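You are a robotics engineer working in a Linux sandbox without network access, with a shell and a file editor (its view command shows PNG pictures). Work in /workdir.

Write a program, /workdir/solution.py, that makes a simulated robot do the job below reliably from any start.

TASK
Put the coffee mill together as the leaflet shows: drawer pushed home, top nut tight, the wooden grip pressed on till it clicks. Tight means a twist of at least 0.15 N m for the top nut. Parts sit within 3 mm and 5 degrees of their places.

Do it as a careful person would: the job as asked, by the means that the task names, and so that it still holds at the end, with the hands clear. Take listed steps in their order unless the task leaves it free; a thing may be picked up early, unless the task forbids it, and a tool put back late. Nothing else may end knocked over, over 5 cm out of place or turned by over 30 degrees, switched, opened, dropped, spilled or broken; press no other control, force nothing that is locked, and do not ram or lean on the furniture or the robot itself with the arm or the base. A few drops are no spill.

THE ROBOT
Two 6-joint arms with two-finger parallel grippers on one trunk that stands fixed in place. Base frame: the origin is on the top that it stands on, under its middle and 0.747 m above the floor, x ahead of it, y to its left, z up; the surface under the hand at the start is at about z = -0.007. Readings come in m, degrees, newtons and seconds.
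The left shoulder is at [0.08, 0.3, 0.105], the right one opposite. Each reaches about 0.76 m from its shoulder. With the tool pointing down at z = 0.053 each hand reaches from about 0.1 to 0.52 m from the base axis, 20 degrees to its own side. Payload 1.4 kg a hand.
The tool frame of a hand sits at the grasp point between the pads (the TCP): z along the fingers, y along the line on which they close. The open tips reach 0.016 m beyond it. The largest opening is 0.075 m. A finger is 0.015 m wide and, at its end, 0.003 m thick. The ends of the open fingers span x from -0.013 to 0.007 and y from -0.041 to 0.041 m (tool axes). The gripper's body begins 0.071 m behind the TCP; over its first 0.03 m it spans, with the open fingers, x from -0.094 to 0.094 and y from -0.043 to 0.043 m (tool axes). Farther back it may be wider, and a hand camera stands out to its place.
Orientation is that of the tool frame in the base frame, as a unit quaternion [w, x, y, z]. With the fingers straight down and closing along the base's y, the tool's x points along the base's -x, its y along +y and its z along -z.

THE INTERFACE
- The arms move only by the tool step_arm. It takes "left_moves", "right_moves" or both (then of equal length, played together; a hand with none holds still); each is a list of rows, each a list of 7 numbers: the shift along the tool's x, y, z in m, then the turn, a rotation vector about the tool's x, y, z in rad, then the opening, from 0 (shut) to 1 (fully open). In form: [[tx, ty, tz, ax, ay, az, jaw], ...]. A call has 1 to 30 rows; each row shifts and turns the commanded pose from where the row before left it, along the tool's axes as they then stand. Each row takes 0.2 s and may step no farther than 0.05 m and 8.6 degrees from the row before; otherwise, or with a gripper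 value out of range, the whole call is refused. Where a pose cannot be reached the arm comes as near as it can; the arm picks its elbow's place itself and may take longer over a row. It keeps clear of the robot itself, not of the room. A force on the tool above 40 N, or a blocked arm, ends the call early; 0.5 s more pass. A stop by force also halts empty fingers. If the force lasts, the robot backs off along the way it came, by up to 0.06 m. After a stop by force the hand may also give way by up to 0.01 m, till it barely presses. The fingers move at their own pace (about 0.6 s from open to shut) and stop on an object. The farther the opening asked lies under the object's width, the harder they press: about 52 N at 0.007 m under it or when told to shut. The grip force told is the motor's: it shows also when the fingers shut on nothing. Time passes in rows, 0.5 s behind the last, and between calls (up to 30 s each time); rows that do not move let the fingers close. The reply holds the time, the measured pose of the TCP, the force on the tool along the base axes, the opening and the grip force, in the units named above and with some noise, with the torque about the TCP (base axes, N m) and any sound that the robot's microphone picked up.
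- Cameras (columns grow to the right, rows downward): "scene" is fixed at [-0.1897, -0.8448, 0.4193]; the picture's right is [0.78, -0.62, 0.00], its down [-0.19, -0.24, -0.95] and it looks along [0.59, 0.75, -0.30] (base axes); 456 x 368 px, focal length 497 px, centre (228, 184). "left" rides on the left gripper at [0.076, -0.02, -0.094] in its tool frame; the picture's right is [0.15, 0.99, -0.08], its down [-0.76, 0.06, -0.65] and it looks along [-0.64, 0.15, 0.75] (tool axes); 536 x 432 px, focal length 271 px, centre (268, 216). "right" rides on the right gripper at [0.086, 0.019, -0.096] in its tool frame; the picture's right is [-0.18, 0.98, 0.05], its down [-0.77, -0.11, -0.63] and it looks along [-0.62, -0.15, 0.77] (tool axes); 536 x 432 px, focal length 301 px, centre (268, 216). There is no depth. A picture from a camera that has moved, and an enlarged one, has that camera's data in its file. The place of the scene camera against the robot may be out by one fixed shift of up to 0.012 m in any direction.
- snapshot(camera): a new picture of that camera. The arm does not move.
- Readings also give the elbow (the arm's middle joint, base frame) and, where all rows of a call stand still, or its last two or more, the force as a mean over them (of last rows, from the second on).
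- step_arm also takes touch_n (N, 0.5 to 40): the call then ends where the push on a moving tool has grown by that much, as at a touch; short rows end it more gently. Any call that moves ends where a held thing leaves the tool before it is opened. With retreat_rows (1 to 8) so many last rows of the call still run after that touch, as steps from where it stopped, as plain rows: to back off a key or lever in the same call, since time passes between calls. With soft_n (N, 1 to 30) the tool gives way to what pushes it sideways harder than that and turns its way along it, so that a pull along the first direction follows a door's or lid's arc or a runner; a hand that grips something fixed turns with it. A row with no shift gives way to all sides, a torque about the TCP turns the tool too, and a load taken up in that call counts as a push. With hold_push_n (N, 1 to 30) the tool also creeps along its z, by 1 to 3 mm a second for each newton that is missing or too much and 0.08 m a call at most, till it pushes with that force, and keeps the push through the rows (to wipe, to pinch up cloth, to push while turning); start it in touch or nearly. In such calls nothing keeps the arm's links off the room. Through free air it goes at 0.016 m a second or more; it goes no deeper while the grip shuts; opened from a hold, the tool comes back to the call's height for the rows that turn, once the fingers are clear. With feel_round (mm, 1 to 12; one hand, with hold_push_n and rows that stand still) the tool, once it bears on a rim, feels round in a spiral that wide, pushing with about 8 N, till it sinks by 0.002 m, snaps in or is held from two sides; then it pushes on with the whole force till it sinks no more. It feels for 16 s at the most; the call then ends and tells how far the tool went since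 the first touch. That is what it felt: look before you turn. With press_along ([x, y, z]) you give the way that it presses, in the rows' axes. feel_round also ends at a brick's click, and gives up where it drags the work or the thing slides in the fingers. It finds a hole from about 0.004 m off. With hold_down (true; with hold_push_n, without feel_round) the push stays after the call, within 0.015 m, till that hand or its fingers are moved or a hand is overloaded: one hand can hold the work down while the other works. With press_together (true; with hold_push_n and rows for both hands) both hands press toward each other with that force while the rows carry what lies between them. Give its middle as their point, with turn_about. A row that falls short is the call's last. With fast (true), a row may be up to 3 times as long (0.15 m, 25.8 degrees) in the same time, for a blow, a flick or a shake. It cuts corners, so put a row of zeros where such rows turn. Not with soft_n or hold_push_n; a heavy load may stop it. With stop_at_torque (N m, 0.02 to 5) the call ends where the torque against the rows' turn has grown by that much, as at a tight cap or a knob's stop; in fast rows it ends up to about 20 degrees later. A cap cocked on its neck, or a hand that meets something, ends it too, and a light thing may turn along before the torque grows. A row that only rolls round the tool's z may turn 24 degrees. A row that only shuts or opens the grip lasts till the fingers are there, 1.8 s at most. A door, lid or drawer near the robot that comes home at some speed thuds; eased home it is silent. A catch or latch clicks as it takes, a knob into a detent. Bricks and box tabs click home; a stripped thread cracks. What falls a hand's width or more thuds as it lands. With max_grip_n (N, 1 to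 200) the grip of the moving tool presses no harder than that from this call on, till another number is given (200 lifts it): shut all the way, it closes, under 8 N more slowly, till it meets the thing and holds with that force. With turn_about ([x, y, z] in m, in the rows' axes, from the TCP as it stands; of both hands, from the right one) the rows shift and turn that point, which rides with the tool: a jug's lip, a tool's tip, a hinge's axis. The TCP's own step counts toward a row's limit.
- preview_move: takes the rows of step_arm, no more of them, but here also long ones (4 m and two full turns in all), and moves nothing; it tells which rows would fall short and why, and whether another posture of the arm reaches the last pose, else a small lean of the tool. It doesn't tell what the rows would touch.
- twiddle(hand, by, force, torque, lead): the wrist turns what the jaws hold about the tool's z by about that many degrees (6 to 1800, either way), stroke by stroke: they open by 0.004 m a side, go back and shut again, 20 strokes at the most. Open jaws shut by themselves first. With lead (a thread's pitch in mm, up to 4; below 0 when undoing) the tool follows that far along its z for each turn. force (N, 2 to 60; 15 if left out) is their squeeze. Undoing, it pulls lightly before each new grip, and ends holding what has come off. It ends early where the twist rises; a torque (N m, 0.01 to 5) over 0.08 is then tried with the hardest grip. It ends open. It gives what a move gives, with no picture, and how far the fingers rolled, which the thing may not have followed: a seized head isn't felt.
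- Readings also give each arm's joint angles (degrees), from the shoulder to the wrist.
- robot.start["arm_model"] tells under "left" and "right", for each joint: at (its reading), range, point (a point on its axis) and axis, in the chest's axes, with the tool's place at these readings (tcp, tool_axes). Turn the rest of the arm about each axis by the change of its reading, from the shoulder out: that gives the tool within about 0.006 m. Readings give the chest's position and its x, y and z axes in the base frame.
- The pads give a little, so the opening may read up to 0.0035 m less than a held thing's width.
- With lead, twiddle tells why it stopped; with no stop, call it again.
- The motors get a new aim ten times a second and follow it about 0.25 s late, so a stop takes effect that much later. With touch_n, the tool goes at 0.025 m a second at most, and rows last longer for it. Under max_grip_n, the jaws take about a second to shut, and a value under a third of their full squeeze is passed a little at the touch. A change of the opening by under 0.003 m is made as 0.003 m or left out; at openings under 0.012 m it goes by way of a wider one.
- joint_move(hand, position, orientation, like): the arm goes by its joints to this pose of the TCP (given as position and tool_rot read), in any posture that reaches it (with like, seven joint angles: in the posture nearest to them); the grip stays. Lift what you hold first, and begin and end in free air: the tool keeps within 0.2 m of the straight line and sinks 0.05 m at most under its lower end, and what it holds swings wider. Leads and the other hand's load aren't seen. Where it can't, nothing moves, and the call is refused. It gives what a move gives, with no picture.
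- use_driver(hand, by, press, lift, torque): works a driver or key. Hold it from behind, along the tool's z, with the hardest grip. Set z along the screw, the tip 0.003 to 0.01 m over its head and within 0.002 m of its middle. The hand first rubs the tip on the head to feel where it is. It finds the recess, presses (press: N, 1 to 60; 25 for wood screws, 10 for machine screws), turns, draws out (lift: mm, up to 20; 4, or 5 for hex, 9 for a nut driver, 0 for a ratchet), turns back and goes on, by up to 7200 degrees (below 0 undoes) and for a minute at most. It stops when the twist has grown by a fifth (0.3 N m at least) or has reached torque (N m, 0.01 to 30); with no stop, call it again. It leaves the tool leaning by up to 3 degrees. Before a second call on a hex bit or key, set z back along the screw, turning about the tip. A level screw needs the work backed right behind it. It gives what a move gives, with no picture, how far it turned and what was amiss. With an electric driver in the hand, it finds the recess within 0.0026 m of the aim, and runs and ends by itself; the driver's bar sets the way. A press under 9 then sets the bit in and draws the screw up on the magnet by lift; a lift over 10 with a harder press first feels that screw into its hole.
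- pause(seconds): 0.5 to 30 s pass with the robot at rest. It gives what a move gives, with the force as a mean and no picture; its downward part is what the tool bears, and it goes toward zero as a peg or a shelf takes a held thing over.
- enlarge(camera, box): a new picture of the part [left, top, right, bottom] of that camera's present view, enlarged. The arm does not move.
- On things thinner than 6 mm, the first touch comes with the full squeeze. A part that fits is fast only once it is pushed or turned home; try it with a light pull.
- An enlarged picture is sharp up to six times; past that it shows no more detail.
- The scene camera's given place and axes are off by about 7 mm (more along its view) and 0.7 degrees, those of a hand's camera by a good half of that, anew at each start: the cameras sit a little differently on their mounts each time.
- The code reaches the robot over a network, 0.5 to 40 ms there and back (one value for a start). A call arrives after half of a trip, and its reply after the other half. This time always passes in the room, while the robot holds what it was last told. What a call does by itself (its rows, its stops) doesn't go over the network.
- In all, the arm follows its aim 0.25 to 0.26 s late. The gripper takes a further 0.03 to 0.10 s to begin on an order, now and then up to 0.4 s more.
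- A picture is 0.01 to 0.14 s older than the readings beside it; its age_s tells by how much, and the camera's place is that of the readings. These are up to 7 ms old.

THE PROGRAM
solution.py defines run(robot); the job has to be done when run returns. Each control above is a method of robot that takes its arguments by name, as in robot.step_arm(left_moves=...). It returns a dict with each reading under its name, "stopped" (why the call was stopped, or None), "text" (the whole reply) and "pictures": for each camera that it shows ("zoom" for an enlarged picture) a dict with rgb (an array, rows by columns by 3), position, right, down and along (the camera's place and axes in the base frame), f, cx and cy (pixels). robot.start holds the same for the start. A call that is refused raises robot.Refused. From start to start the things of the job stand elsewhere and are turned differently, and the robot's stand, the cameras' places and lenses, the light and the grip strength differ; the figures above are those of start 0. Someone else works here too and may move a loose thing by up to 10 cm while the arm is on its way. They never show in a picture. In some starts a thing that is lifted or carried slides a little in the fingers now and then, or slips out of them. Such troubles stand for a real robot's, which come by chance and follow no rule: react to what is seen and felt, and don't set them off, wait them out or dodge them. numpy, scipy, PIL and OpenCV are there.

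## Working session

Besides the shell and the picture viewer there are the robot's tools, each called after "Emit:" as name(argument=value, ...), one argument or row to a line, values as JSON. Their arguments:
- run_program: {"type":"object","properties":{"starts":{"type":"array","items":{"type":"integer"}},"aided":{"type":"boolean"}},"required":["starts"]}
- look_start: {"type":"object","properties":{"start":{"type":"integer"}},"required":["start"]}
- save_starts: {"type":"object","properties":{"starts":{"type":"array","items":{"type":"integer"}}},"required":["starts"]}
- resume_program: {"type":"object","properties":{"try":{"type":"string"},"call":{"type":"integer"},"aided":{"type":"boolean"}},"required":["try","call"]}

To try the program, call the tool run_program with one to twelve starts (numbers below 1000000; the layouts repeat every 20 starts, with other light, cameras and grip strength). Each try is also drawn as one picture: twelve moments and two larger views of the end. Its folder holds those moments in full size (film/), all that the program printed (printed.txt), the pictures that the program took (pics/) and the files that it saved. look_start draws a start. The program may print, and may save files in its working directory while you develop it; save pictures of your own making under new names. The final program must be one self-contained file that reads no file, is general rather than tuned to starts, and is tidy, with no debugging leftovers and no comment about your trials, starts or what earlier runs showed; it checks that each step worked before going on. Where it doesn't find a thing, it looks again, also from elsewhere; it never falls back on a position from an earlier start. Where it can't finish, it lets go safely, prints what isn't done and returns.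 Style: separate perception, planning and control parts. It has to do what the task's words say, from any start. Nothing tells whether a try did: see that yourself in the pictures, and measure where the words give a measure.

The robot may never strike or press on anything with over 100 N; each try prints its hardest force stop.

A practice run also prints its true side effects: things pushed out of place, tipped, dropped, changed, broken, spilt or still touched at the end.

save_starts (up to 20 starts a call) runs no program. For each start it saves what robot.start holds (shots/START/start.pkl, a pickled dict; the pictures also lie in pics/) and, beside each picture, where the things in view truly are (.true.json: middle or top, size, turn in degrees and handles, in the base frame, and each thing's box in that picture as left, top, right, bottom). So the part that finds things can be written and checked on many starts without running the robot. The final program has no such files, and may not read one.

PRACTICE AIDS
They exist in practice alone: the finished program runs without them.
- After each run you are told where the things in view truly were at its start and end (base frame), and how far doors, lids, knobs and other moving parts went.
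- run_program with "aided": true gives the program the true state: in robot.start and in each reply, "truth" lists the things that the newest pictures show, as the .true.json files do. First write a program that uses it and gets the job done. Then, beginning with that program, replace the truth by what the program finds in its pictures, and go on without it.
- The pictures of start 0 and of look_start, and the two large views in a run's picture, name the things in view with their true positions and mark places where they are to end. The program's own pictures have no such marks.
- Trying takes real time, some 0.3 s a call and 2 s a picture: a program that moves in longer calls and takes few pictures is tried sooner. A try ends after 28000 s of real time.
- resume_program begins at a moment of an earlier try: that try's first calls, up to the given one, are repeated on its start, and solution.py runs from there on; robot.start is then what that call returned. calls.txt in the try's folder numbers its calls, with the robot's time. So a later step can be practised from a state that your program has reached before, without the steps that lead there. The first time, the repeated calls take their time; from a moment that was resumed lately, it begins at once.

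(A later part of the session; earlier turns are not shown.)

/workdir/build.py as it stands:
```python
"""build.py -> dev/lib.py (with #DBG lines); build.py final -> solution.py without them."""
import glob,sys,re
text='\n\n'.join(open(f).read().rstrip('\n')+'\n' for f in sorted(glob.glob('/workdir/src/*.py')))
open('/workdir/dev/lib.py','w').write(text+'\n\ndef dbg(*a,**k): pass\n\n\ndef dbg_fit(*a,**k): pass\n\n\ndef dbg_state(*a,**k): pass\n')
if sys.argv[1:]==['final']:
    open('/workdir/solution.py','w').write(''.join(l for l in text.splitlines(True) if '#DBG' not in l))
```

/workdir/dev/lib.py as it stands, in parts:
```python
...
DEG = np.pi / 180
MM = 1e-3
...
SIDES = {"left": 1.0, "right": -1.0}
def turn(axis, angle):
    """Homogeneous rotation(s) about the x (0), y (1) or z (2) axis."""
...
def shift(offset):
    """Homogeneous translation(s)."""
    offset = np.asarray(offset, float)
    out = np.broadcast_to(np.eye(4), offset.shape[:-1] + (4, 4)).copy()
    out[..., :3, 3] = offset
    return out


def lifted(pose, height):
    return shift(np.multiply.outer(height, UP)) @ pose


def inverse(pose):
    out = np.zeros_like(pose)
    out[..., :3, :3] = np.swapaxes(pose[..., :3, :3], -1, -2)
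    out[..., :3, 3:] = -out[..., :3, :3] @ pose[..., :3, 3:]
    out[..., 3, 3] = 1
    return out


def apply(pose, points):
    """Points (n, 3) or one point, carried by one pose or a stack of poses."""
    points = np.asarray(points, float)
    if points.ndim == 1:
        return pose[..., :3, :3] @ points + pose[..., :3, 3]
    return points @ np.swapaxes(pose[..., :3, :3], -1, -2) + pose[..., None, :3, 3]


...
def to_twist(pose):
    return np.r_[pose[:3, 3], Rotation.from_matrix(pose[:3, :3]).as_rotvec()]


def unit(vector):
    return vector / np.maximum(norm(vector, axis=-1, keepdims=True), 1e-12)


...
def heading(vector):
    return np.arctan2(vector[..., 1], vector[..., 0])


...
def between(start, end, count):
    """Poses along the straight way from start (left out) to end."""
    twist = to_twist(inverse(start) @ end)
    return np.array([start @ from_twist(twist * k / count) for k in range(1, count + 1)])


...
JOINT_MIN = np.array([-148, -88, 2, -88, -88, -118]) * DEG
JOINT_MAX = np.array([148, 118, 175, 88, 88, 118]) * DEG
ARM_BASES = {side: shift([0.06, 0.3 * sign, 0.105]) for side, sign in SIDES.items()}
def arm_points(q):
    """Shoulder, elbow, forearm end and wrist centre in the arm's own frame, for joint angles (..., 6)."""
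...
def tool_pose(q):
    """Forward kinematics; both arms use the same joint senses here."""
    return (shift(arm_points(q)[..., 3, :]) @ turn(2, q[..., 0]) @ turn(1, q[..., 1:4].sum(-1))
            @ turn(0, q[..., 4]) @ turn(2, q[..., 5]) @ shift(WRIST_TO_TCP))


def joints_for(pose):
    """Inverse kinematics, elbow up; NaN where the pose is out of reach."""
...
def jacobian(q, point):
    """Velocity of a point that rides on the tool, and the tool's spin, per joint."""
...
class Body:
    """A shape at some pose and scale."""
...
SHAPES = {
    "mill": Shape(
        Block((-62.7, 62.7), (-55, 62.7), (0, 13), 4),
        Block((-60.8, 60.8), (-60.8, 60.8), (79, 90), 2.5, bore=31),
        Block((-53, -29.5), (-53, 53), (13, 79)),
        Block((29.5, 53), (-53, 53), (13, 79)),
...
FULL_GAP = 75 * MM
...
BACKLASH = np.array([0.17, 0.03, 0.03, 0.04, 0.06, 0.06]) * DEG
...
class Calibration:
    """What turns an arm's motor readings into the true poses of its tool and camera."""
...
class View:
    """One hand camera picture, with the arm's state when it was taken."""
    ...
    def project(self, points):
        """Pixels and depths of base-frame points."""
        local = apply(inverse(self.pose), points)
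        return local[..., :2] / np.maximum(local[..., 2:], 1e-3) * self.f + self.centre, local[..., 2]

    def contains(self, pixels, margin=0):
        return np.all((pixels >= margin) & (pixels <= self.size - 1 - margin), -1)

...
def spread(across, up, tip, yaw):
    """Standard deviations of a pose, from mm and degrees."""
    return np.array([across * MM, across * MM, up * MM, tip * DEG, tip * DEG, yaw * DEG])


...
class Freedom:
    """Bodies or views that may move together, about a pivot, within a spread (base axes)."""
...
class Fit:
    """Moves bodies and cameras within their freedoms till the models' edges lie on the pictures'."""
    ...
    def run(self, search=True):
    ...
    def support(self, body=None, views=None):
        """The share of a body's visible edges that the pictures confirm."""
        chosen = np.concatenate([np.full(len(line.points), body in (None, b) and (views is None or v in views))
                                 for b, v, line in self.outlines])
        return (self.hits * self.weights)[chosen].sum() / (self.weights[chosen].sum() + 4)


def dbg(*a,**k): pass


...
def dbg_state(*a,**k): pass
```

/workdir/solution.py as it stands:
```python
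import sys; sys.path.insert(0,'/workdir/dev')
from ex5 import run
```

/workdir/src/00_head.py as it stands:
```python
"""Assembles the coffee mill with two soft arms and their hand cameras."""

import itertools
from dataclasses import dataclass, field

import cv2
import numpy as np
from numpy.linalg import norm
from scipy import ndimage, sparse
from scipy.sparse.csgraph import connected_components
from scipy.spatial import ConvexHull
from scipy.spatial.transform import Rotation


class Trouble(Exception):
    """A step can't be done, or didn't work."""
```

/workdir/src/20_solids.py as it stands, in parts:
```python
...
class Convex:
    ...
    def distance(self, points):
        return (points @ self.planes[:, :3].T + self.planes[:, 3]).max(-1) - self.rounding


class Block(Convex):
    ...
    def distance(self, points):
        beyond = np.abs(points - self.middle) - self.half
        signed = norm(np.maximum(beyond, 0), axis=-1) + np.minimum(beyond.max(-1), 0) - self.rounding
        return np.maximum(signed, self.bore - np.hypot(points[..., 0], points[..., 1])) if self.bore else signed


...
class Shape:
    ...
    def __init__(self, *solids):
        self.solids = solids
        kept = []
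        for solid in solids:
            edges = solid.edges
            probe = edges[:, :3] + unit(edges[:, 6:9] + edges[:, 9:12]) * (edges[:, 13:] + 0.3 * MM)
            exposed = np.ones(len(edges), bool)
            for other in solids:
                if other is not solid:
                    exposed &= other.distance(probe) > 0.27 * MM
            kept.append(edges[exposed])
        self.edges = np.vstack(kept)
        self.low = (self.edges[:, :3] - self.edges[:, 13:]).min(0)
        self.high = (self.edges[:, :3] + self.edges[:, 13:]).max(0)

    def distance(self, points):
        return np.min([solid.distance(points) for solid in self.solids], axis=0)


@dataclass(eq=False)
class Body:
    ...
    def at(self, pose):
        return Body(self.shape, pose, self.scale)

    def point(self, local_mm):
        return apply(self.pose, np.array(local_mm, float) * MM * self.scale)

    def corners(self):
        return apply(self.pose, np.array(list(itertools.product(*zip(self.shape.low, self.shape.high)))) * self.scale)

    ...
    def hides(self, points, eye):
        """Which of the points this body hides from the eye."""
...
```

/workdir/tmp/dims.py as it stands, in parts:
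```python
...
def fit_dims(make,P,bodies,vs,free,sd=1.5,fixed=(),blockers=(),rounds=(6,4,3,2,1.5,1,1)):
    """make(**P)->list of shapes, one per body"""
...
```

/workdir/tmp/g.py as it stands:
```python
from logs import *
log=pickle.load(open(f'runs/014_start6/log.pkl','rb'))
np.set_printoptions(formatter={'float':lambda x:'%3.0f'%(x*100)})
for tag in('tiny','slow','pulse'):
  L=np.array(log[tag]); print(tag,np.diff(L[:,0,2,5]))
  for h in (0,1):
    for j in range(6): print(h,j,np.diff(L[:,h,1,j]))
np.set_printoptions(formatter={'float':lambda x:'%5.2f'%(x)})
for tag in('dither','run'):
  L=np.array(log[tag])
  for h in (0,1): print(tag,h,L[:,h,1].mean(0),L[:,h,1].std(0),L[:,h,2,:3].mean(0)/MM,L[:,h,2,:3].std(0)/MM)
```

```bash
cd /workdir && ./py tmp/g.py
```

```text
tiny [ 70  70  70  80  70  70  70  70  70  70]
0 0 [  3   0   0   0   0   0   0   0   0   0]
0 1 [  2   0   0   0   0   0   0   0   0   0]
0 2 [ -2   0   0   0   0   0   0   0   0   0]
0 3 [ 12   0   0   0   0   0   0   0   0   0]
0 4 [ 12   0   0   0   0   0   0   0   0   0]
0 5 [ 17   0   0   0   0   0   0   0   0   0]
1 0 [  9   0   0   0   0   0   0   0   0   0]
1 1 [  1   0   0   0   0   0   0   0   0   0]
1 2 [  8   0   0   0   0   0   0   0   0   0]
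1 3 [ -7   0   0   0   0   0   0   0   0   0]
1 4 [ 16   0   0   0   0   0   0   0   0   0]
1 5 [ 29   0   0   0   0   0   0   0   0   0]
slow [ 70  70  70  70  70  80  80  70  70  70  80  70  70  70  70  70  70  80  70  80  70  70  70  80  70  70  70  70  70  80  70  70  70  70  80]
0 0 [  0   0   0   0   0   1   8   6   1  12   1  -1   0   0   0   4   1  -1   0  17  10   1   0  20   0   8   0   0   0   0   0  12  -0   0  -0]
0 1 [  0   0   0   0   2  -5  37   4  -0   3   1  -1   0   0   0  18  -1  -0   0  -5  39   5   0   2   0   0   0   0   0   0   0  31  10   0   8]
0 2 [  0   0   0   0  -2   8 -49  -7   3  -5  -1   1   0   0   0   3   1   0  -5  11 -58   1   0  -4   0  -1   0   0   0   0   0 -26  -7   0 -22]
0 3 [  0   0   0   0  10  -4  39   8  -2   2   0  -0   0   0   0  -5   0  -0   0   4  26   9   0   4   0   1   0   0   0   0   0  24  19   0   3]
0 4 [  0   0   0   0   1   0   5   2   0   6   0  -0   0   0   0   7   0  -0   0  45  13   1   0   6   0   1   0   0   0   0   0  14   7   0  -1]
0 5 [  0   0   0   0   1   1  -8   5   6  -1   1  -1   0   0   0   3   1  -1   0  32   5   1   0   2   0   8   0   0   0   0   0  22  14   0  -6]
1 0 [  0   1  27  -1   0   5   0  -1   0   9   9  23   1   0   0   1   8  10  -1   0   0   0   0  12   1   9   2   5   0   1   0  12  28  -2  22]
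1 1 [  0  -1   3   5   0   1   0   1   0  -1  -1   0   3   0   0  -1   3  -2   1   9  -2   0   0   1  -5   6  39  12   0  -1   0 -12   7  -4  11]
1 2 [  5   1  -2 -10   0  -1   0  -1   0   4   0 -17  -5   0   0   2  -8   6  -1 -62   3   0   0  -3   1  -1 -48 -17   0   1   0  14  -8   6 -22]
1 3 [ -5  -1   3   9   0   0   0   0   0  -4   0  15   7   0   0  -1   4  -4   0  38  -1   0   0   4  -6   4  12  23   0  -0   0  -8  21  -5  16]
1 4 [  0   7  50   7   0  10   0  -0   0   2   7  27   8   0   0   1   2   3   5  -9   0   0   0  -1   1   2  11  -1   0   0   0   9  62  15  13]
1 5 [  0  11  -2  -2   0  15   0  -0   0   3   8  24   4   0   0   1   2   9  -1  18   0   0   0  17   1   3  11   5   0   1   0  11  -3   3   3]
pulse [ 90  90  90 100  90  90  90  90  90 100  90  90  90  90  90 100  90  90  90  90  90 100  90  90  90  90 120 110 110  90]
0 0 [  6   0  -1   0   7   1   1   1  10   2  14   2 -10  -1  -1   9   2  -8  -9  17   1  -0   7 -10   1  -1   2  13   7   2]
0 1 [  6  -0  -0   0  -3  -6  -0   1  -2   0   0  -1   2   1   0   9  16   5  -1  -1  -1   0  -4   6   0  -1   0   3  -3  11]
0 2 [ -7   1   0  -1   2   7  -1  -1   5   1  -2   1 -34  -9   1 -12 -27   0  -6  -0   1   1   4  -7  -0   2  -1  -4   5   1]
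0 3 [  7  -1  -0   1   1  -6   1  -0  -3  -2   3  -1  21   2   4   3  17  -0   6   0   0  -0 -11  -0  -5  -2  17   7   3  -1]
0 4 [  9   0  -0   0   0   1   0  -1   1   0   7  11  -1  -0  -0   1   1  -1   0  16   0   0  -0  -1   0   0   0  13   7   0]
0 5 [ 29  -5  -1   0   1  13   1  -7  10  -7  24   1   3  -1  -1   4   2  -3   4  -6   1   9   2  -5   1   2  -1  13  15  -0]
1 0 [  1   0  -1  -3  -0  -1   2   1  -3  -2   3  -1  12   9   5  -8  -9  11  -1   1   6  -8   9  10  -2   3  -1   9   7   7]
1 1 [ -1   0  -0  -2   3  -4  -0  -1   1   7  -7  -4  12  -5   3   0   0   4   1  34  -5 -10   5  -7   7  -1  -2   2   0  -4]
1 2 [  1   5  -4 -10 -21   7   0   1  -1 -25   5  -5 -13   9  -9  -2   0 -10  -1 -57  -1  18  -9  47  11   1   2   0  -0   4]
1 3 [ -1   0  -0  -2   7  -6  -0  -0  -0  18  -3   8  16  -8   9  -3   5  11   0  24   1 -15   8  -8  10  -1  -1  -3  -0  -0]
1 4 [  2   0  -1   2  -4   5   1   0  -2  -1   2   5  18  -2   2  -1   9   3  -0  -1   0   4  11  11  -5   2   1   7   6  13]
1 5 [ 11   0  -1   2   1   3   1   5  -2  -1   2  -1  14  -1  17  -2   5   5  -0  -4   0  -3   7   8  -8   3  10   8   2  14]
dither 0 [-0.08  0.42 -0.29 -0.04  0.04 -0.15] [ 0.17  0.15  0.18  0.12  0.15  0.17] [ 0.88 -1.48 -0.73] [ 0.67  0.53  0.61]
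dither 1 [-0.01  0.68 -0.75  0.38  0.18 -0.09] [ 0.12  0.11  0.19  0.14  0.08  0.09] [ 1.03 -1.36 -1.61] [ 0.63  0.76  1.54]
run 0 [-0.58 -0.51  0.59 -0.79 -0.83 -0.74] [ 0.15  0.19  0.28  0.16  0.16  0.15] [-0.50 -1.21  0.14] [ 0.51  0.66  0.52]
run 1 [-0.46 -0.52  0.44 -0.78 -0.73 -0.78] [ 0.11  0.26  0.37  0.30  0.11  0.12] [ 0.09 -2.53  3.26] [ 0.72  0.76  1.17]
```

```bash
cd /workdir
cat > src/60_control.py <<'E'
# ---------------------------------------------------------------------------
# Control
#
# A joint only moves once its aim is a dead band ahead of it, so every aim is
# led by that much in the sense in which the joint has to go.
# ---------------------------------------------------------------------------

DEAD_BAND = np.array([0.45, 0.72, 0.7, 0.72, 0.75, 0.55]) * DEG + BACKLASH
STIFFNESS = np.array([80.0, 80.0, 80.0, 15.0, 15.0, 15.0])  # N m per radian
ROW_SHIFT, ROW_TURN, ROWS_PER_CALL = 0.048, 8.3 * DEG, 30


def read_pose(side, reply):
    pose = shift(reply[f"{side}_position"])
    pose[:3, :3] = Rotation.from_quat(np.roll(reply[f"{side}_tool_rot"], -1)).as_matrix()
    return pose


def read_joints(side, reply):
    sense = -SIDES[side]
    told = (np.delete(reply[f"{side}_joint angles"], 2) - [0, 0, 0, 0, 90, 0]) * [sense, 1, 1, 1, sense, sense] * DEG
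    solved = joints_for(inverse(ARM_BASES[side]) @ read_pose(side, reply))
    return (told + solved) / 2 if np.all(np.abs(told - solved) < DEG) else told


def told_camera_pose(picture):
    pose = shift(picture["position"])
    axes = np.column_stack([picture[key] for key in ("right", "down", "along")])
    pose[:3, :3] = Rotation.from_matrix(axes).as_matrix()
    return pose


def paced(start, end, speed):
    """Joint angles, one set per row, that ease from start to end at a share of the top speed."""
    poses = tool_pose(np.linspace(start, end, 9))
    steps = np.array([to_twist(step) for step in inverse(poses[:-1]) @ poses[1:]])
    rows = 8 * max(norm(steps[:, :3], axis=1).max() / ROW_SHIFT, norm(steps[:, 3:], axis=1).max() / ROW_TURN)
    share = np.linspace(0, 1, int(1.5 * rows / speed) + 3)[1:, None]
    return start + (end - start) * share ** 2 * (3 - 2 * share)


class Arm:
    """What the program knows of one arm: where it is and what it was last told."""

    def __init__(self, side, start):
        self.side = side
        mount = inverse(read_pose(side, start)) @ told_camera_pose(start["pictures"][side])
        self.calibration = Calibration(side, ARM_BASES[side], mount)
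        self.read = read_joints(side, start)
        self.play = np.zeros(6)  # on which side of its backlash each joint rests
        self.sense = np.zeros(6)  # on which side of its dead band each aim lies
        self.lag = np.zeros(6)  # how far something keeps the joints from their goal
        self.strain = np.zeros(6)  # extra lead that makes the tool push
        self.gap = self.opening = start[f"{side}_grip_width"]
        self.load, self.hold = None, None  # the held body and its pose in the tool frame

    @property
    def q(self):
        return self.calibration.joints(self.read, self.play)

    @property
    def tool(self):
        return self.pose_at(self.q)

    @property
    def goal(self):
        return self.pose_at(self.q + self.lag)

    def pose_at(self, q):
        return self.calibration.base @ tool_pose(q)

    def joints_at(self, pose):
        return joints_for(inverse(self.calibration.base) @ pose)

    def strain_for(self, q, point, force, torque=(0, 0, 0)):
        """The lead with which the tool exerts a force and a torque at a point."""
        base = self.calibration.base
        wrench = np.r_[np.asarray(force) @ base[:3, :3], np.asarray(torque) @ base[:3, :3]]
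        return jacobian(q, apply(inverse(base), point)).T @ wrench / STIFFNESS

    def rows(self, path, strain):
        """The rows that lead the joints along a path, while the strain goes over to the given one."""
        goal, offset = self.q + self.lag, self.calibration.joints(self.read, 0) - self.read
        aims = [goal - offset + self.sense * DEAD_BAND + self.strain]
        for q, extra in zip(path, np.linspace(self.strain, strain, len(path) + 1)[1:]):
            self.sense = np.clip(self.sense + (q - goal) / (0.12 * DEG), -1, 1)
            goal, offset = q, self.calibration.joints(q - offset, 0) - (q - offset)
            aims.append(goal - offset + self.sense * DEAD_BAND + extra)
        self.strain = strain + np.zeros(6)
        rows = []
        for before, after in itertools.pairwise(tool_pose(np.array(aims))):
            twist = to_twist(inverse(before) @ after)
            pieces = 1 + int(max(norm(twist[:3]) / ROW_SHIFT, norm(twist[3:]) / ROW_TURN))
            for a, b in itertools.pairwise([before, *between(before, after, pieces)]):
                rows.append([*to_twist(inverse(a) @ b).tolist(), self.jaw])
        return rows

    @property
    def jaw(self):
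        return float(np.clip(self.opening / FULL_GAP, 0, 1))

    def update(self, reply, path=None, contact=True):
        """Takes in new readings. In free air, where the arm came to rest counts as its goal."""
        goal = self.q + self.lag if path is None else path[-1]
        read = read_joints(self.side, reply)
        moved = np.abs(read - self.read) > 0.12 * DEG
        if path is not None:
            moved |= np.ptp(path, axis=0) > DEG
        self.play = np.where(moved, self.sense, self.play)
        self.read, self.gap = read, reply[f"{self.side}_grip_width"]
        self.lag = goal - self.q if contact else np.zeros(6)
        if self.load is not None:
            self.load.pose = self.tool @ self.hold


class Rig:
    """The robot's two arms and hand cameras."""

    def __init__(self, robot):
        self.robot = robot
        self.arms = {side: Arm(side, robot.start) for side in SIDES}
        self.reply = robot.start

    def other(self, arm):
        return next(a for a in self.arms.values() if a is not arm)

    def drive(self, paths, contact=False, strain=None, **options):
        """Plays one joint path per arm; all other motions come down to this."""
        rows = {arm: arm.rows(path, arm.strain if strain is None else strain) for arm, path in paths.items()}
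        count = max(map(len, rows.values()))
        for arm, some in rows.items():
            some += [[0.0] * 6 + [arm.jaw]] * (count - len(some))
        for first in range(0, count, ROWS_PER_CALL):
            moves = {f"{arm.side}_moves": some[first:first + ROWS_PER_CALL] for arm, some in rows.items()}
            self.reply = self.robot.step_arm(**moves, **options)
            if self.reply["stopped"]:
                break
        for arm in self.arms.values():
            arm.update(self.reply, paths.get(arm), (contact or arm not in paths) and not self.reply["stopped"])
        dbg_state(self, paths)  #DBG
        if self.reply["stopped"]:
            raise Trouble(f"an arm was stopped: {self.reply['stopped']}")

    def travel(self, arm, waypoints, speed=0.9):
        """Goes through free air by way of some joint waypoints."""
        self.drive({arm: np.vstack([paced(a, b, speed) for a, b in itertools.pairwise([arm.q, *waypoints])])})
        if norm(arm.tool[:3, 3] - arm.pose_at(waypoints[-1])[:3, 3]) > 0.03:
            raise Trouble(f"the {arm.side} arm didn't get where it was sent")

    def slide(self, arm, pose, step=6 * MM, **options):
        """Moves the tool straight to a pose, by so much a row."""
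        twist = to_twist(inverse(arm.goal) @ pose)
        path = arm.joints_at(between(arm.goal, pose, 1 + int(max(norm(twist[:3]), 0.08 * norm(twist[3:])) / step)))
        if not np.all((path > JOINT_MIN) & (path < JOINT_MAX)):
            raise Trouble(f"a pose is out of the {arm.side} arm's reach")
        self.drive({arm: path}, **options)

    def trim(self, arm, pose, point, tolerance, tries=8):
        """Nudges as few joints as will do, till a point on the tool and its turn are within tolerance."""
        rider = apply(inverse(pose), point)
        for count in range(tries):
            here = apply(arm.tool, rider)
            miss = np.r_[point - here, to_twist(pose @ inverse(arm.tool))[3:]] / tolerance
            dbg("trim", count, miss * tolerance / [MM, MM, MM, DEG, DEG, DEG], level=2)  #DBG
            if np.abs(miss).max() < 1:
                return
            slopes = jacobian(arm.q, apply(inverse(arm.calibration.base), here)) / tolerance[:, None]
            choices = []
            for chosen in list(itertools.product((0, 1), repeat=6))[1:]:
                nudge = np.linalg.lstsq(slopes * chosen, miss, rcond=1e-6)[0]
                scatter = np.where(nudge * arm.sense > 0, 0.1, 0.2) * DEG * chosen
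                choices.append((norm(miss - slopes @ nudge) ** 2 + norm(slopes * scatter) ** 2, nudge))
            self.drive({arm: (arm.q + min(choices, key=lambda choice: choice[0])[1])[None]})

    def relax(self, arm):
        """Takes the aim back to where the arm is, so that it pushes on nothing."""
        arm.strain, arm.sense, arm.lag = arm.strain + arm.sense * DEAD_BAND + arm.lag, np.zeros(6), np.zeros(6)
        self.drive({arm: np.array([arm.q] * 2)}, strain=0)

    def set_gap(self, arm, opening, **options):
        arm.opening = opening
        self.drive({arm: np.array([arm.q + arm.lag] * 3)}, contact=True, **options)

    def look(self, arm, points=None):
        """A picture from a hand's camera; with points, an enlarged one of just those."""
        state = arm.calibration, arm.read, arm.play, arm.gap
        if points is None:
            return View(self.robot.snapshot(camera=arm.side)["pictures"][arm.side], *state)
        whole = View(self.robot.start["pictures"][arm.side], *state)
        pixels = np.clip(whole.project(points)[0], 0, whole.size)
        half = whole.size * np.clip((np.ptp(pixels, axis=0) / whole.size).max() * 1.1 + 0.04, 1 / 6, 1) / 2
        middle = np.clip((pixels.min(0) + pixels.max(0)) / 2, half, whole.size - half)
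        box = np.r_[middle - half, middle + half].round().astype(int).tolist()
        return View(self.robot.enlarge(camera=arm.side, box=box)["pictures"]["zoom"], *state)
E
cat > src/50_planning.py <<'E'
# ---------------------------------------------------------------------------
# Planning: clearance, routes and viewpoints
# ---------------------------------------------------------------------------

FINGER_POINTS = np.array([(x, y, z) for z in (16, 9, 2, -11, -22, -34, -46)
                          for x in np.linspace(7, np.interp(-z, (-16, 11, 34, 46), (-3, -28, -58, -94)), 2 + (16 - z) // 15)
                          for y in (0, np.interp(-z, (-16, 11, 46), (3, 6, 21)))]) * MM
HAND_BALLS = np.array([(x, y, -70, 22) for x in (-84, -58, -32, -6) for y in (-45, -15, 15, 45)]
                      + [(-44, 0, z, 37) for z in (-110, -145, -180)] + [(-82, 0, -100, 26), (10, 0, -118, 14),
                                                                         (45, 0, -113, 16)]) * MM
TRUNK_BALLS = np.array([(-0.12 * z, 0, z, 0.058) for z in np.arange(0, 0.7, 0.05)])
FAR = 0.06  # clearances beyond this count as this


def joint_room(q):
    """How far the joints stay from their limits; negative or NaN where they can't get there."""
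    return np.minimum(q - JOINT_MIN, JOINT_MAX - q).min(-1)


def arm_balls(arm, q):
    """Centres and radii of balls that cover an arm, but for its fingers."""
    joints = apply(arm.calibration.base, arm_points(q))
    shares = [(0, s) for s in (0.4, 0.6, 0.8)] + [(1, s) for s in np.linspace(0, 1, 6)] + [(2, 0.6)]
    links = np.stack([joints[..., k, :] * (1 - s) + joints[..., k + 1, :] * s for k, s in shares], -2)
    wrist_motor = joints[..., 3:, :] - 0.065 * (turn(2, q[..., 0]) @ turn(1, q[..., 1:4].sum(-1)))[..., None, :3, 0]
    camera = apply(arm.calibration.mount, [0, 0, -13 * MM])
    hand = apply(arm.pose_at(q), np.vstack([HAND_BALLS[:, :3], camera]))
    return (np.concatenate([links, wrist_motor, hand], -2),
            np.r_[np.full(len(shares), 0.05), 0.048, HAND_BALLS[:, 3], 0.023])


def finger_points(gap):
    one = FINGER_POINTS + [0, gap / 2, 0]
    return np.vstack([one, one * [1, -1, 1]])


def nearest(bodies, points, radii=0.0):
    """For each row of points (or balls), the least distance to any of the bodies."""
    radii = np.broadcast_to(radii, points.shape[:-1])
    out = np.full(points.shape[:-1], FAR)
    for body in bodies:
        corners = body.corners()
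        beyond = np.maximum(corners.min(0) - points, points - corners.max(0)).max(-1)
        near = beyond - radii < np.minimum(out.min(-1, keepdims=True), FAR / 2)
        if near.any():
            out[near] = np.minimum(out[near], body.distance(points[near]) - radii[near])
    return out.min(-1)


class Planner:
    """Finds postures and routes that keep an arm clear of everything."""

    def __init__(self, scene, arms):
        self.scene, self.arms = scene, list(arms)
        self.random = np.random.default_rng(1)
        postures = self.random.uniform(np.array([-110, -45, 30, 10, -75, -110]) * DEG,
                                       np.array([110, 60, 140, 82, 75, 110]) * DEG, (150000, 6))
        tools = tool_pose(postures)
        sound = (tools[:, 2, 2] < -0.2) & (np.abs(tools[:, 2, 3] - 0.12) < 0.18) & (norm(tools[:, :2, 3], axis=1) > 0.16)
        self.postures, self.tools = postures[sound], tools[sound]

    def clearance(self, arm, q, gap=None, load=None, touching=(), alone=False):
        """Least distance of the arm from all else, for each posture.

        `load` is a body posed in the tool frame. The fingers and the load may meet the bodies in
        `touching`, and `alone` leaves the other arm out.
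        """
        tools = arm.pose_at(q)
        centres, radii = arm_balls(arm, q)
        tips = apply(tools, finger_points(arm.gap if gap is None else gap))
        if load is not None:
            tips = np.concatenate([tips, apply(tools, load.skin())], -2)
        points, sizes = np.concatenate([centres, tips], -2), np.r_[radii, np.zeros(tips.shape[-2])]
        bodies = [body for body in self.scene.parts.values() if body is not arm.load]
        out = np.minimum(nearest(bodies, centres, radii), nearest([b for b in bodies if b not in touching], tips))
        out = np.minimum(out, (np.minimum(self.scene.room.distance(points), points[..., 2]) - sizes).min(-1))
        balls = [TRUNK_BALLS, [(*arm.calibration.base[:2, 3], z, 0.065) for z in (0.03, 0.11)]]
        for other in self.arms:
            if other is not arm and not alone:
                fingers = apply(other.tool, finger_points(other.gap))[::3]
                balls += [np.c_[arm_balls(other, other.q)], np.c_[fingers, np.full(len(fingers), 4 * MM)]]
        balls, moving = np.vstack(balls), np.r_[3:len(radii), len(radii):len(sizes):3]
        apart = cdist(points[:, moving].reshape(-1, 3), balls[:, :3]) - balls[:, 3]
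        out = np.minimum(out, (apart.min(1).reshape(len(q), -1) - sizes[moving]).min(1))
        folded = norm(points[:, moving[8:], None] - centres[:, None, :3], axis=-1) - sizes[moving[8:], None] - radii[0]
        return np.minimum(out, folded.min((1, 2)))

    def route(self, arm, goal, margin=18 * MM):
        """Joint waypoints to a posture; near its two ends the route may be as tight as they are."""
        load = None if arm.load is None else arm.load.at(arm.hold)
        ends = np.array([arm.q, goal])
        tight = self.clearance(arm, ends, load=load) - 1.5 * MM
        weights = np.array([1, 1, 1, 0.6, 0.5, 0.3])

        def free(a, b):
            q = np.linspace(a, b, 2 + int(norm((b - a) * weights) / (2 * DEG)))
            need = np.minimum(margin, (tight + 0.06 * norm((q[:, None] - ends) * weights, axis=-1)).min(1))
            return all(np.all(self.clearance(arm, q[k::4], load=load) >= need[k::4]) for k in (0, 2, 1, 3) if k < len(q))

        if free(*ends):
            return [goal]
        raised = arm.joints_at(lifted(arm.pose_at(ends)[:, None], np.array([0.04, 0.09, 0.15]))).reshape(-1, 6)
        nodes = np.vstack([ends, raised[np.isfinite(raised).all(1)]])
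        known = {}
        for scatter in (0.15, 0.3, 0.5, 0.8):
            fresh = (ends[0] + self.random.uniform(-0.1, 1.1, (120, 1)) * (ends[1] - ends[0])
                     + self.random.normal(size=(120, 6)) * scatter - np.array([0, 0.5, 0.3, 0, 0, 0]) * scatter)
            nodes = np.vstack([nodes, fresh])
            nodes[2:] = np.clip(nodes[2:], JOINT_MIN + 5 * DEG, JOINT_MAX - 5 * DEG)
            costs = cdist(nodes * weights, nodes * weights) + 0.05
            shut = self.clearance(arm, nodes, load=load) < np.r_[-1, -1, np.full(len(nodes) - 2, margin)]
            costs[shut] = costs[:, shut] = 0
            for _ in range(120):
                for (i, j), is_free in known.items():
                    costs[i, j] = costs[j, i] = costs[i, j] * is_free
                before = dijkstra(costs, indices=1, return_predecessors=True)[1]
                if before[0] < 0:
                    break
                chain = [0]
                while chain[-1] != 1:
                    chain.append(before[chain[-1]])
                for pair in itertools.pairwise(chain):
                    if pair not in known:
                        known[pair] = free(*nodes[list(pair)])
                if all(known[pair] for pair in itertools.pairwise(chain)):
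                    return list(nodes[chain[1:]])
        raise Trouble(f"no free way for the {arm.side} arm")

    def viewpoint(self, arm, points, distance, elevation, merit=None, blockers=(), keep_off=()):
        """A free posture from which the hand's camera sees the points.

        `merit` rates the directions from the points to the camera; `keep_off` lists points to stay away from.
        """
        cameras = arm.calibration.base @ self.tools @ arm.calibration.mount
        middle = np.mean(points, axis=0)
        local, offset = apply(inverse(cameras), middle), cameras[:, :3, 3] - middle
        across, down = (local[:, :2] / np.maximum(local[:, 2:], 1e-6)).T
        score = (-((norm(offset, axis=1) - distance) / 0.08) ** 2
                 - ((np.arcsin(unit(offset)[:, 2]) - elevation) / (18 * DEG)) ** 2
                 - 0.3 * norm(self.postures - arm.q, axis=1) + (merit(unit(offset)) if merit else 0))
        score[(np.abs(across) > 0.55) | (down < -0.45) | (down > 0)] = -np.inf
        for batch in np.argsort(-score)[:min(600, np.isfinite(score).sum() // 20 * 20)].reshape(-1, 20):
            good = self.clearance(arm, self.postures[batch]) > 22 * MM
            if len(keep_off):
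                centres, radii = arm_balls(arm, self.postures[batch])
                good &= (cdist(centres.reshape(-1, 3), keep_off).min(1).reshape(20, -1) - radii).min(1) > 0.08
            for k in batch[good]:
                hidden = np.any([body.hides(points, cameras[k, :3, 3]) for body in blockers], axis=0)
                if np.mean(hidden) < 0.2:
                    return self.postures[k]
        raise Trouble(f"no place for the {arm.side} camera to look from")
E
python3 - <<'E'
p='/workdir/src/00_head.py'; s=open(p).read()
s=s.replace("import connected_components","import connected_components, dijkstra").replace("from scipy.spatial.transform","from scipy.spatial.distance import cdist\nfrom scipy.spatial.transform")
open(p,'w').write(s)
p='/workdir/src/20_solids.py'; s=open(p).read()
s=s.replace('''        self.high = (self.edges[:, :3] + self.edges[:, 13:]).max(0)
''','''        self.high = (self.edges[:, :3] + self.edges[:, 13:]).max(0)
        surface = self.edges[:, :3] + self.edges[:, 13:] * unit(self.edges[:, 6:9] + self.edges[:, 9:12])
        self.skin, apart = np.zeros((60, 3)), norm(surface, axis=1)
        for k in range(len(self.skin)):
            self.skin[k] = surface[apart.argmax()]
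            apart = np.minimum(apart if k else np.inf, norm(surface - self.skin[k], axis=1))
''').replace('''    def corners(self):''','''    def skin(self):
        """Points spread evenly over the body."""
        return apply(self.pose, self.shape.skin * self.scale)

    def corners(self):''')
open(p,'w').write(s)
E
python3 build.py; ./py -c "
import time;t=time.time();from lib import *;print(time.time()-t,len(FINGER_POINTS));t=time.time();P=Planner(None,[]);print(time.time()-t,len(P.postures))"
```

```text
0.8725857734680176 48
0.25237298011779785 65736
```

```bash
cd /workdir && cat > src/48_grasps.py <<'E'
# ---------------------------------------------------------------------------
# Planning: grasps and places
# ---------------------------------------------------------------------------

PAD = np.array([0, 0, 9 * MM])  # the middle of the fingertips' pads, in the tool frame
ALL_ROUND = np.arange(0, 360, 15) * DEG
PITCHES = np.arange(-30, 36, 5) * DEG
SEATED = {"shaft": 62, "ring": 90, "hopper": 90, "lid": 145.2, "collar": 167.2, "crank": 180, "nut": 191}  # mm up
SEAT_TOP, SHAFT_LENGTH, CRANK_RADIUS = 103, 140, 80.2  # mm
DRAWER_HOME, DRAWER_LENGTH = np.array([0, -53, 13]), 96.8  # mm


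def pinch(point, yaw, pitch):
    """Tool poses whose pads are over a point and whose tips reach down to it.

    The camera side faces `yaw`, and a positive pitch lowers it.
    """
    below_pad = np.maximum(5.8 * np.sin(pitch), -3 * np.sin(pitch)) * MM + 7 * MM * np.cos(pitch)
    return lifted(shift(point) @ turn(2, yaw) @ turn(1, pitch) @ turn(0, np.pi), below_pad) @ shift(-PAD)


@dataclass
class Grasps:
    """Ways to take a part: tool poses in the part's frame, and what each one costs."""
    tools: np.ndarray
    costs: np.ndarray
    width: float


def grasps_for(name, body):
    def family(point, width, yaws=ALL_ROUND, pitches=PITCHES, best=10 * DEG):
        yaw, pitch = (a.ravel() for a in np.meshgrid(yaws, pitches))
        return Grasps(pinch(np.array(point) * MM * body.scale, yaw, pitch), np.abs(pitch - best) / (30 * DEG),
                      width * MM * body.scale)

    both_ways = np.array([0, np.pi])
    if name == "mill":
        return family((0, 0, 92), 58.6, ALL_ROUND[np.abs(np.cos(ALL_ROUND)) > 0.4], best=0)
    if name == "drawer":
        return family((0, 14, 12), 56.8, both_ways + np.pi / 2, best=25 * DEG)
    if name == "shaft":
        return family((0, 0, 92), 9.6, pitches=np.arange(-30, 61, 10) * DEG, best=30 * DEG)
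    if name == "hopper":
        rim = family((0, 41.7, 49), 2, both_ways, best=20 * DEG)
        return Grasps((turn(2, ALL_ROUND)[:, None] @ rim.tools).reshape(-1, 4, 4), np.tile(rim.costs, len(ALL_ROUND)),
                      rim.width)
    if name == "crank":
        return family((24, 0, 1.5), 11, both_ways, best=20 * DEG)
    if name == "grip":
        lying = family((0, 0, 0), 26, heading(body.pose[:3, 2]) + both_ways, best=-25 * DEG)
        lying.tools[:, :3, 3] += body.point((0, 0, 22)) - apply(lying.tools, PAD)
        return Grasps(inverse(body.pose) @ lying.tools, lying.costs, lying.width)
    floor, width = {"ring": (12.5, 41.2), "lid": (10.5, 22.8), "collar": (2, 28), "nut": (5, 23.4)}[name]
    return family((0, 0, floor), width, best=20 * DEG)


def opening_for(width):
    return min(width + 18 * MM, FULL_GAP)


def hover_height(body, tool):
    """How far above a grasp the fingers are well clear of the part."""
    return np.maximum(body.skin()[:, 2].max() + 25 * MM - apply(tool, PAD)[..., 2], 45 * MM)


def stacked(mill, heights, yaws=ALL_ROUND):
    """Poses on the mill's axis: for each yaw, one at each of the heights (mm)."""
    return mill.pose @ turn(2, yaws)[:, None] @ lifted(np.eye(4), np.array(heights) * MM * mill.scale)


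@dataclass
class Transfer:
    """Which arm takes a part, how, and through which poses the part comes to its place."""
    arm: object
    grasp: np.ndarray
    width: float
    stations: np.ndarray
    cost: float
E
cat >> src/50_planning.py <<'E'

    def transfer(self, body, grasps, ways, way_costs=0.0, touching=(), arms=None):
        """The best arm, grasp and way, or None. A way lists the part's poses from free air to its place."""
        found = []
        for arm in arms or self.arms:
            takes = body.pose @ grasps.tools
            takes = arm.joints_at(np.stack([takes, lifted(takes, hover_height(body, takes))]))
            puts = arm.joints_at(ways[:, :, None] @ grasps.tools)
            room = np.minimum(joint_room(takes).min(0), joint_room(puts).min(1))
            costs = np.where(room > 5 * DEG, grasps.costs + np.reshape(way_costs, (-1, 1))
                             + np.maximum(1 - room / (16 * DEG), 0) * 2.5, np.inf)
            live = np.isfinite(costs).any(0)
            if live.any() and arm.load is not body:
                space = np.min([self.clearance(arm, q[live], opening_for(grasps.width), alone=True, table=False)
                                for q in takes], axis=0)
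                costs[:, live] += np.where(space > 2 * MM, np.maximum(1 - space / (8 * MM), 0) * 3, np.inf)
            for k in np.argsort(costs, axis=None)[:min(80, np.isfinite(costs).sum())]:
                way, grasp = np.unravel_index(k, costs.shape)
                load = body.at(inverse(grasps.tools[grasp]))
                if self.clearance(arm, puts[way, :, grasp], grasps.width + 8 * MM, load, touching, alone=True,
                                  table=False, without=body).min() > 3 * MM:
                    found.append(Transfer(arm, grasps.tools[grasp], grasps.width, ways[way], costs[way, grasp]))
                    break
        return min(found, key=lambda transfer: transfer.cost, default=None)
E
python3 - <<'E'
p='/workdir/src/50_planning.py'; s=open(p).read()
s=s.replace('''touching=(), alone=False):''','''touching=(), alone=False, table=True, without=None):''')
s=s.replace('''        `touching`, and `alone` leaves the other arm out.''','''        `touching`, and the table unless `table` is set. `alone` leaves the other arm out.''')
s=s.replace("if body is not arm.load]","if body not in (arm.load, without)]")
s=s.replace('''        out = np.minimum(out, (np.minimum(self.scene.room.distance(points), points[..., 2]) - sizes).min(-1))
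''','''        heights = points[..., 2] + (0 if table else 8 * MM * (sizes == 0))
        out = np.minimum(out, (np.minimum(self.scene.room.distance(points), heights) - sizes).min(-1))
''')
open(p,'w').write(s)
E
cat > src/40_scene.py <<'E'
# ---------------------------------------------------------------------------
# Perception: the scene
# ---------------------------------------------------------------------------

def settled(body):
    """The body's pose, raised or lowered till it rests on the table."""
    edges = body.shape.edges
    return lifted(body.pose, -(apply(body.pose, edges[:, :3] * body.scale)[:, 2] - edges[:, 13] * body.scale).min())


class Scene:
    """Where the parts are, in a frame whose z = 0 is the table."""

    def __init__(self):
        self.parts = {}
        self.room = None

    def level(self, views, calibrations):
        """Fits the table's plane and the parts' common scale, and makes that plane z = 0."""
        bodies = [body for name, body in self.parts.items() if name != "shaft"]
        height = np.median([(body.pose - settled(body))[2, 3] for body in bodies])
        table = Body(None, shift([0.3, 0, height]))
        for body in bodies:
            body.pose = lifted(settled(body), height)
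        freedoms = [Freedom([table, *bodies], spread(0, 2, 0.6, 0))] + [Freedom([b], spread(1.5, 0, 0, 1.5)) for b in bodies]
        for _ in range(2):
            Fit(bodies, views, freedoms, scale_spread=0.015).run(search=False)
        change = shift([0.3, 0, 0]) @ inverse(table.pose)
        for thing in (*self.parts.values(), *views):
            thing.pose = change @ thing.pose
        for calibration in calibrations:
            calibration.told_base = change @ calibration.told_base
        self.parts["shaft"].scale = bodies[0].scale
        dbg("level", to_twist(table.pose)[2:] / [MM, DEG, DEG, DEG], "scale %.4f" % bodies[0].scale)  #DBG
        return change
E
cat > dev/aid.py <<'E'
"""dev only: initial guesses from the truth"""
import lib,time
from lib import *
NAMES={'mill':'mill body','drawer':'mill drawer','holder':'burr holder','shaft':'burr shaft','ring':'ring burr','hopper':'copper hopper','lid':'hopper lid','collar':'thrust collar','crank':'crank','nut':'top nut','grip':'crank grip'}
def truth_body(n,t,s):
    sh=SHAPES[n]; T=shift(t['centre'])@turn(2,t['yaw']*DEG)
    if n=='grip': T=T@turn(1,77*DEG)
    return Body(sh,T@shift(-(sh.low+sh.high)/2*s),s)
class BoxRoom:
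    def __init__(self,truth,P):
        H=np.zeros((100,180))
        X,Y=np.meshgrid(np.arange(100)*.01-.15,np.arange(180)*.01-.9,indexing='ij')
        for k,t in truth.items():
            if t['name'] in NAMES.values() or t['name']=='leaflet': continue
            c,s=np.cos(t['yaw']*DEG),np.sin(t['yaw']*DEG); dx,dy=X-t['centre'][0],Y-t['centre'][1]
            m=(abs(c*dx+s*dy)<t['size'][0]/2+.003)&(abs(c*dy-s*dx)<t['size'][1]/2+.003); H[m]=np.maximum(H[m],t['foot_top_z'][1]+.005)
        for k,t in truth.items():
            if t['name']=='leaflet':
                c,s=np.cos(t['yaw']*DEG),np.sin(t['yaw']*DEG); dx,dy=X-t['centre'][0],Y-t['centre'][1]; u=(c*dy-s*dx)/t['size'][1]+.5
                m=(abs(c*dx+s*dy)<t['size'][0]/2)&(u>0)&(u<1); H[m]=np.maximum(H[m],u[m]*t['foot_top_z'][1]+.01)
        self.D=ndimage.distance_transform_edt(np.arange(60)*.01>=H[...,None])*.01-.005
    def distance(self,p):
        return ndimage.map_coordinates(self.D,np.moveaxis((p+[.15,.9,0])/.01,-1,0),order=1,mode='nearest')
def find(scene,views,truth,P):
    for n,N in NAMES.items():
        best=None
        for a in (np.arange(8)*45*DEG if n=='grip' else [0]):
            t=dict(truth[N]); t['yaw']+=a/DEG; b=truth_body(n,t,1.)
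            vs=sorted([v for v in views if v.contains(v.project(b.corners().mean(0))[0],10)],key=lambda v:norm(v.pose[:3,3]-b.pose[:3,3]))[:10]
            F=Fit([b],vs,[Freedom([b],spread(6,3,0,20 if n=='grip' else 2),b.corners().mean(0))],scale_spread=.015*(n=='mill')).run()
            if best is None or F.support()>best[0]: best=F.support(),b
        scene.parts[n]=best[1]; lib.dbg('found',n,'%.2f'%best[0],best[1].pose[:3,3]/MM,level=2)
    for b in scene.parts.values(): b.scale=scene.parts['mill'].scale
    scene.room=BoxRoom(truth,P)
E
python3 build.py; cat > tmp/g.py <<'E'
from logs import *
import aid
lib.dbg=lambda *a,level=1:print(*a) if level<2 else 0
for s in (6,8,13,16,1,9):
    V,cal,truth,P=pickle.load(open(f'tmp/cal_009_start{s}.pkl','rb')); t=time.time()
    S=Scene(); aid.find(S,V,truth,P); t1=time.time(); S.level(V,cal.values()); print(s,t1-t,time.time()-t1)
    A=np.array([b.pose[:2,3] for n,b in S.parts.items() if n!='grip']); B=np.array([aid.truth_body(n,truth[aid.NAMES[n]],b.scale).pose[:2,3] for n,b in S.parts.items() if n!='grip'])
    a,b=(A-A.mean(0))@[1,1j],(B-B.mean(0))@[1,1j]; r=(a*b.conj()).sum()/(abs(b)**2).sum(); print('   scale %.4f'%abs(r),abs(a-r/abs(r)*b)/MM)
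    for v in V: v.cache={}
    pickle.dump((S,V,cal,truth,P),open(f'tmp/scene_{s}.pkl','wb'))
print([t for t in truth.values() if t['name']=='leaflet'])
E
./py tmp/g.py
```

```text
level [-2.2   0.06  0.88  0.  ] scale 0.9959
6 3.1072795391082764 7.423054456710815
   scale 0.9987 [0.14 0.58 0.48 0.78 0.33 0.18 0.78 0.3  1.24 0.51]
level [-8.56 -0.14  1.16 -0.  ] scale 0.9947
8 3.0995585918426514 6.344359636306763
   scale 0.9954 [0.36 0.81 1.39 1.19 1.88 0.7  0.94 0.76 2.72 1.68]
level [-10.18   0.09   0.92  -0.  ] scale 0.9952
13 2.979536533355713 7.355916261672974
   scale 1.0010 [0.42 0.58 0.6  1.01 0.53 0.23 0.56 0.47 0.54 0.28]
level [-9.67 -0.02  1.25  0.  ] scale 1.0087
16 3.0551364421844482 7.347082138061523
   scale 1.0016 [0.31 0.52 0.37 1.68 0.82 0.52 0.29 0.4  0.61 0.49]
level [-9.93  0.05  0.96 -0.  ] scale 0.9882
1 3.195885181427002 6.750628709793091
   scale 1.0012 [0.35 0.86 0.62 1.09 0.86 0.11 0.47 0.48 0.26 0.74]
level [-3.83  0.02  1.14  0.  ] scale 1.0302
9 3.016572952270508 6.089433193206787
   scale 1.0001 [0.41 0.09 0.5  1.04 0.35 0.14 0.32 0.54 0.83 0.37]
[{'name': 'leaflet', 'centre': [0.601, 0.033, 0.137], 'size': [0.436, 0.2, 0.275], 'yaw': -93.0, 'tilt': 0, 'foot_top_z': [0.0, 0.275]}]
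```

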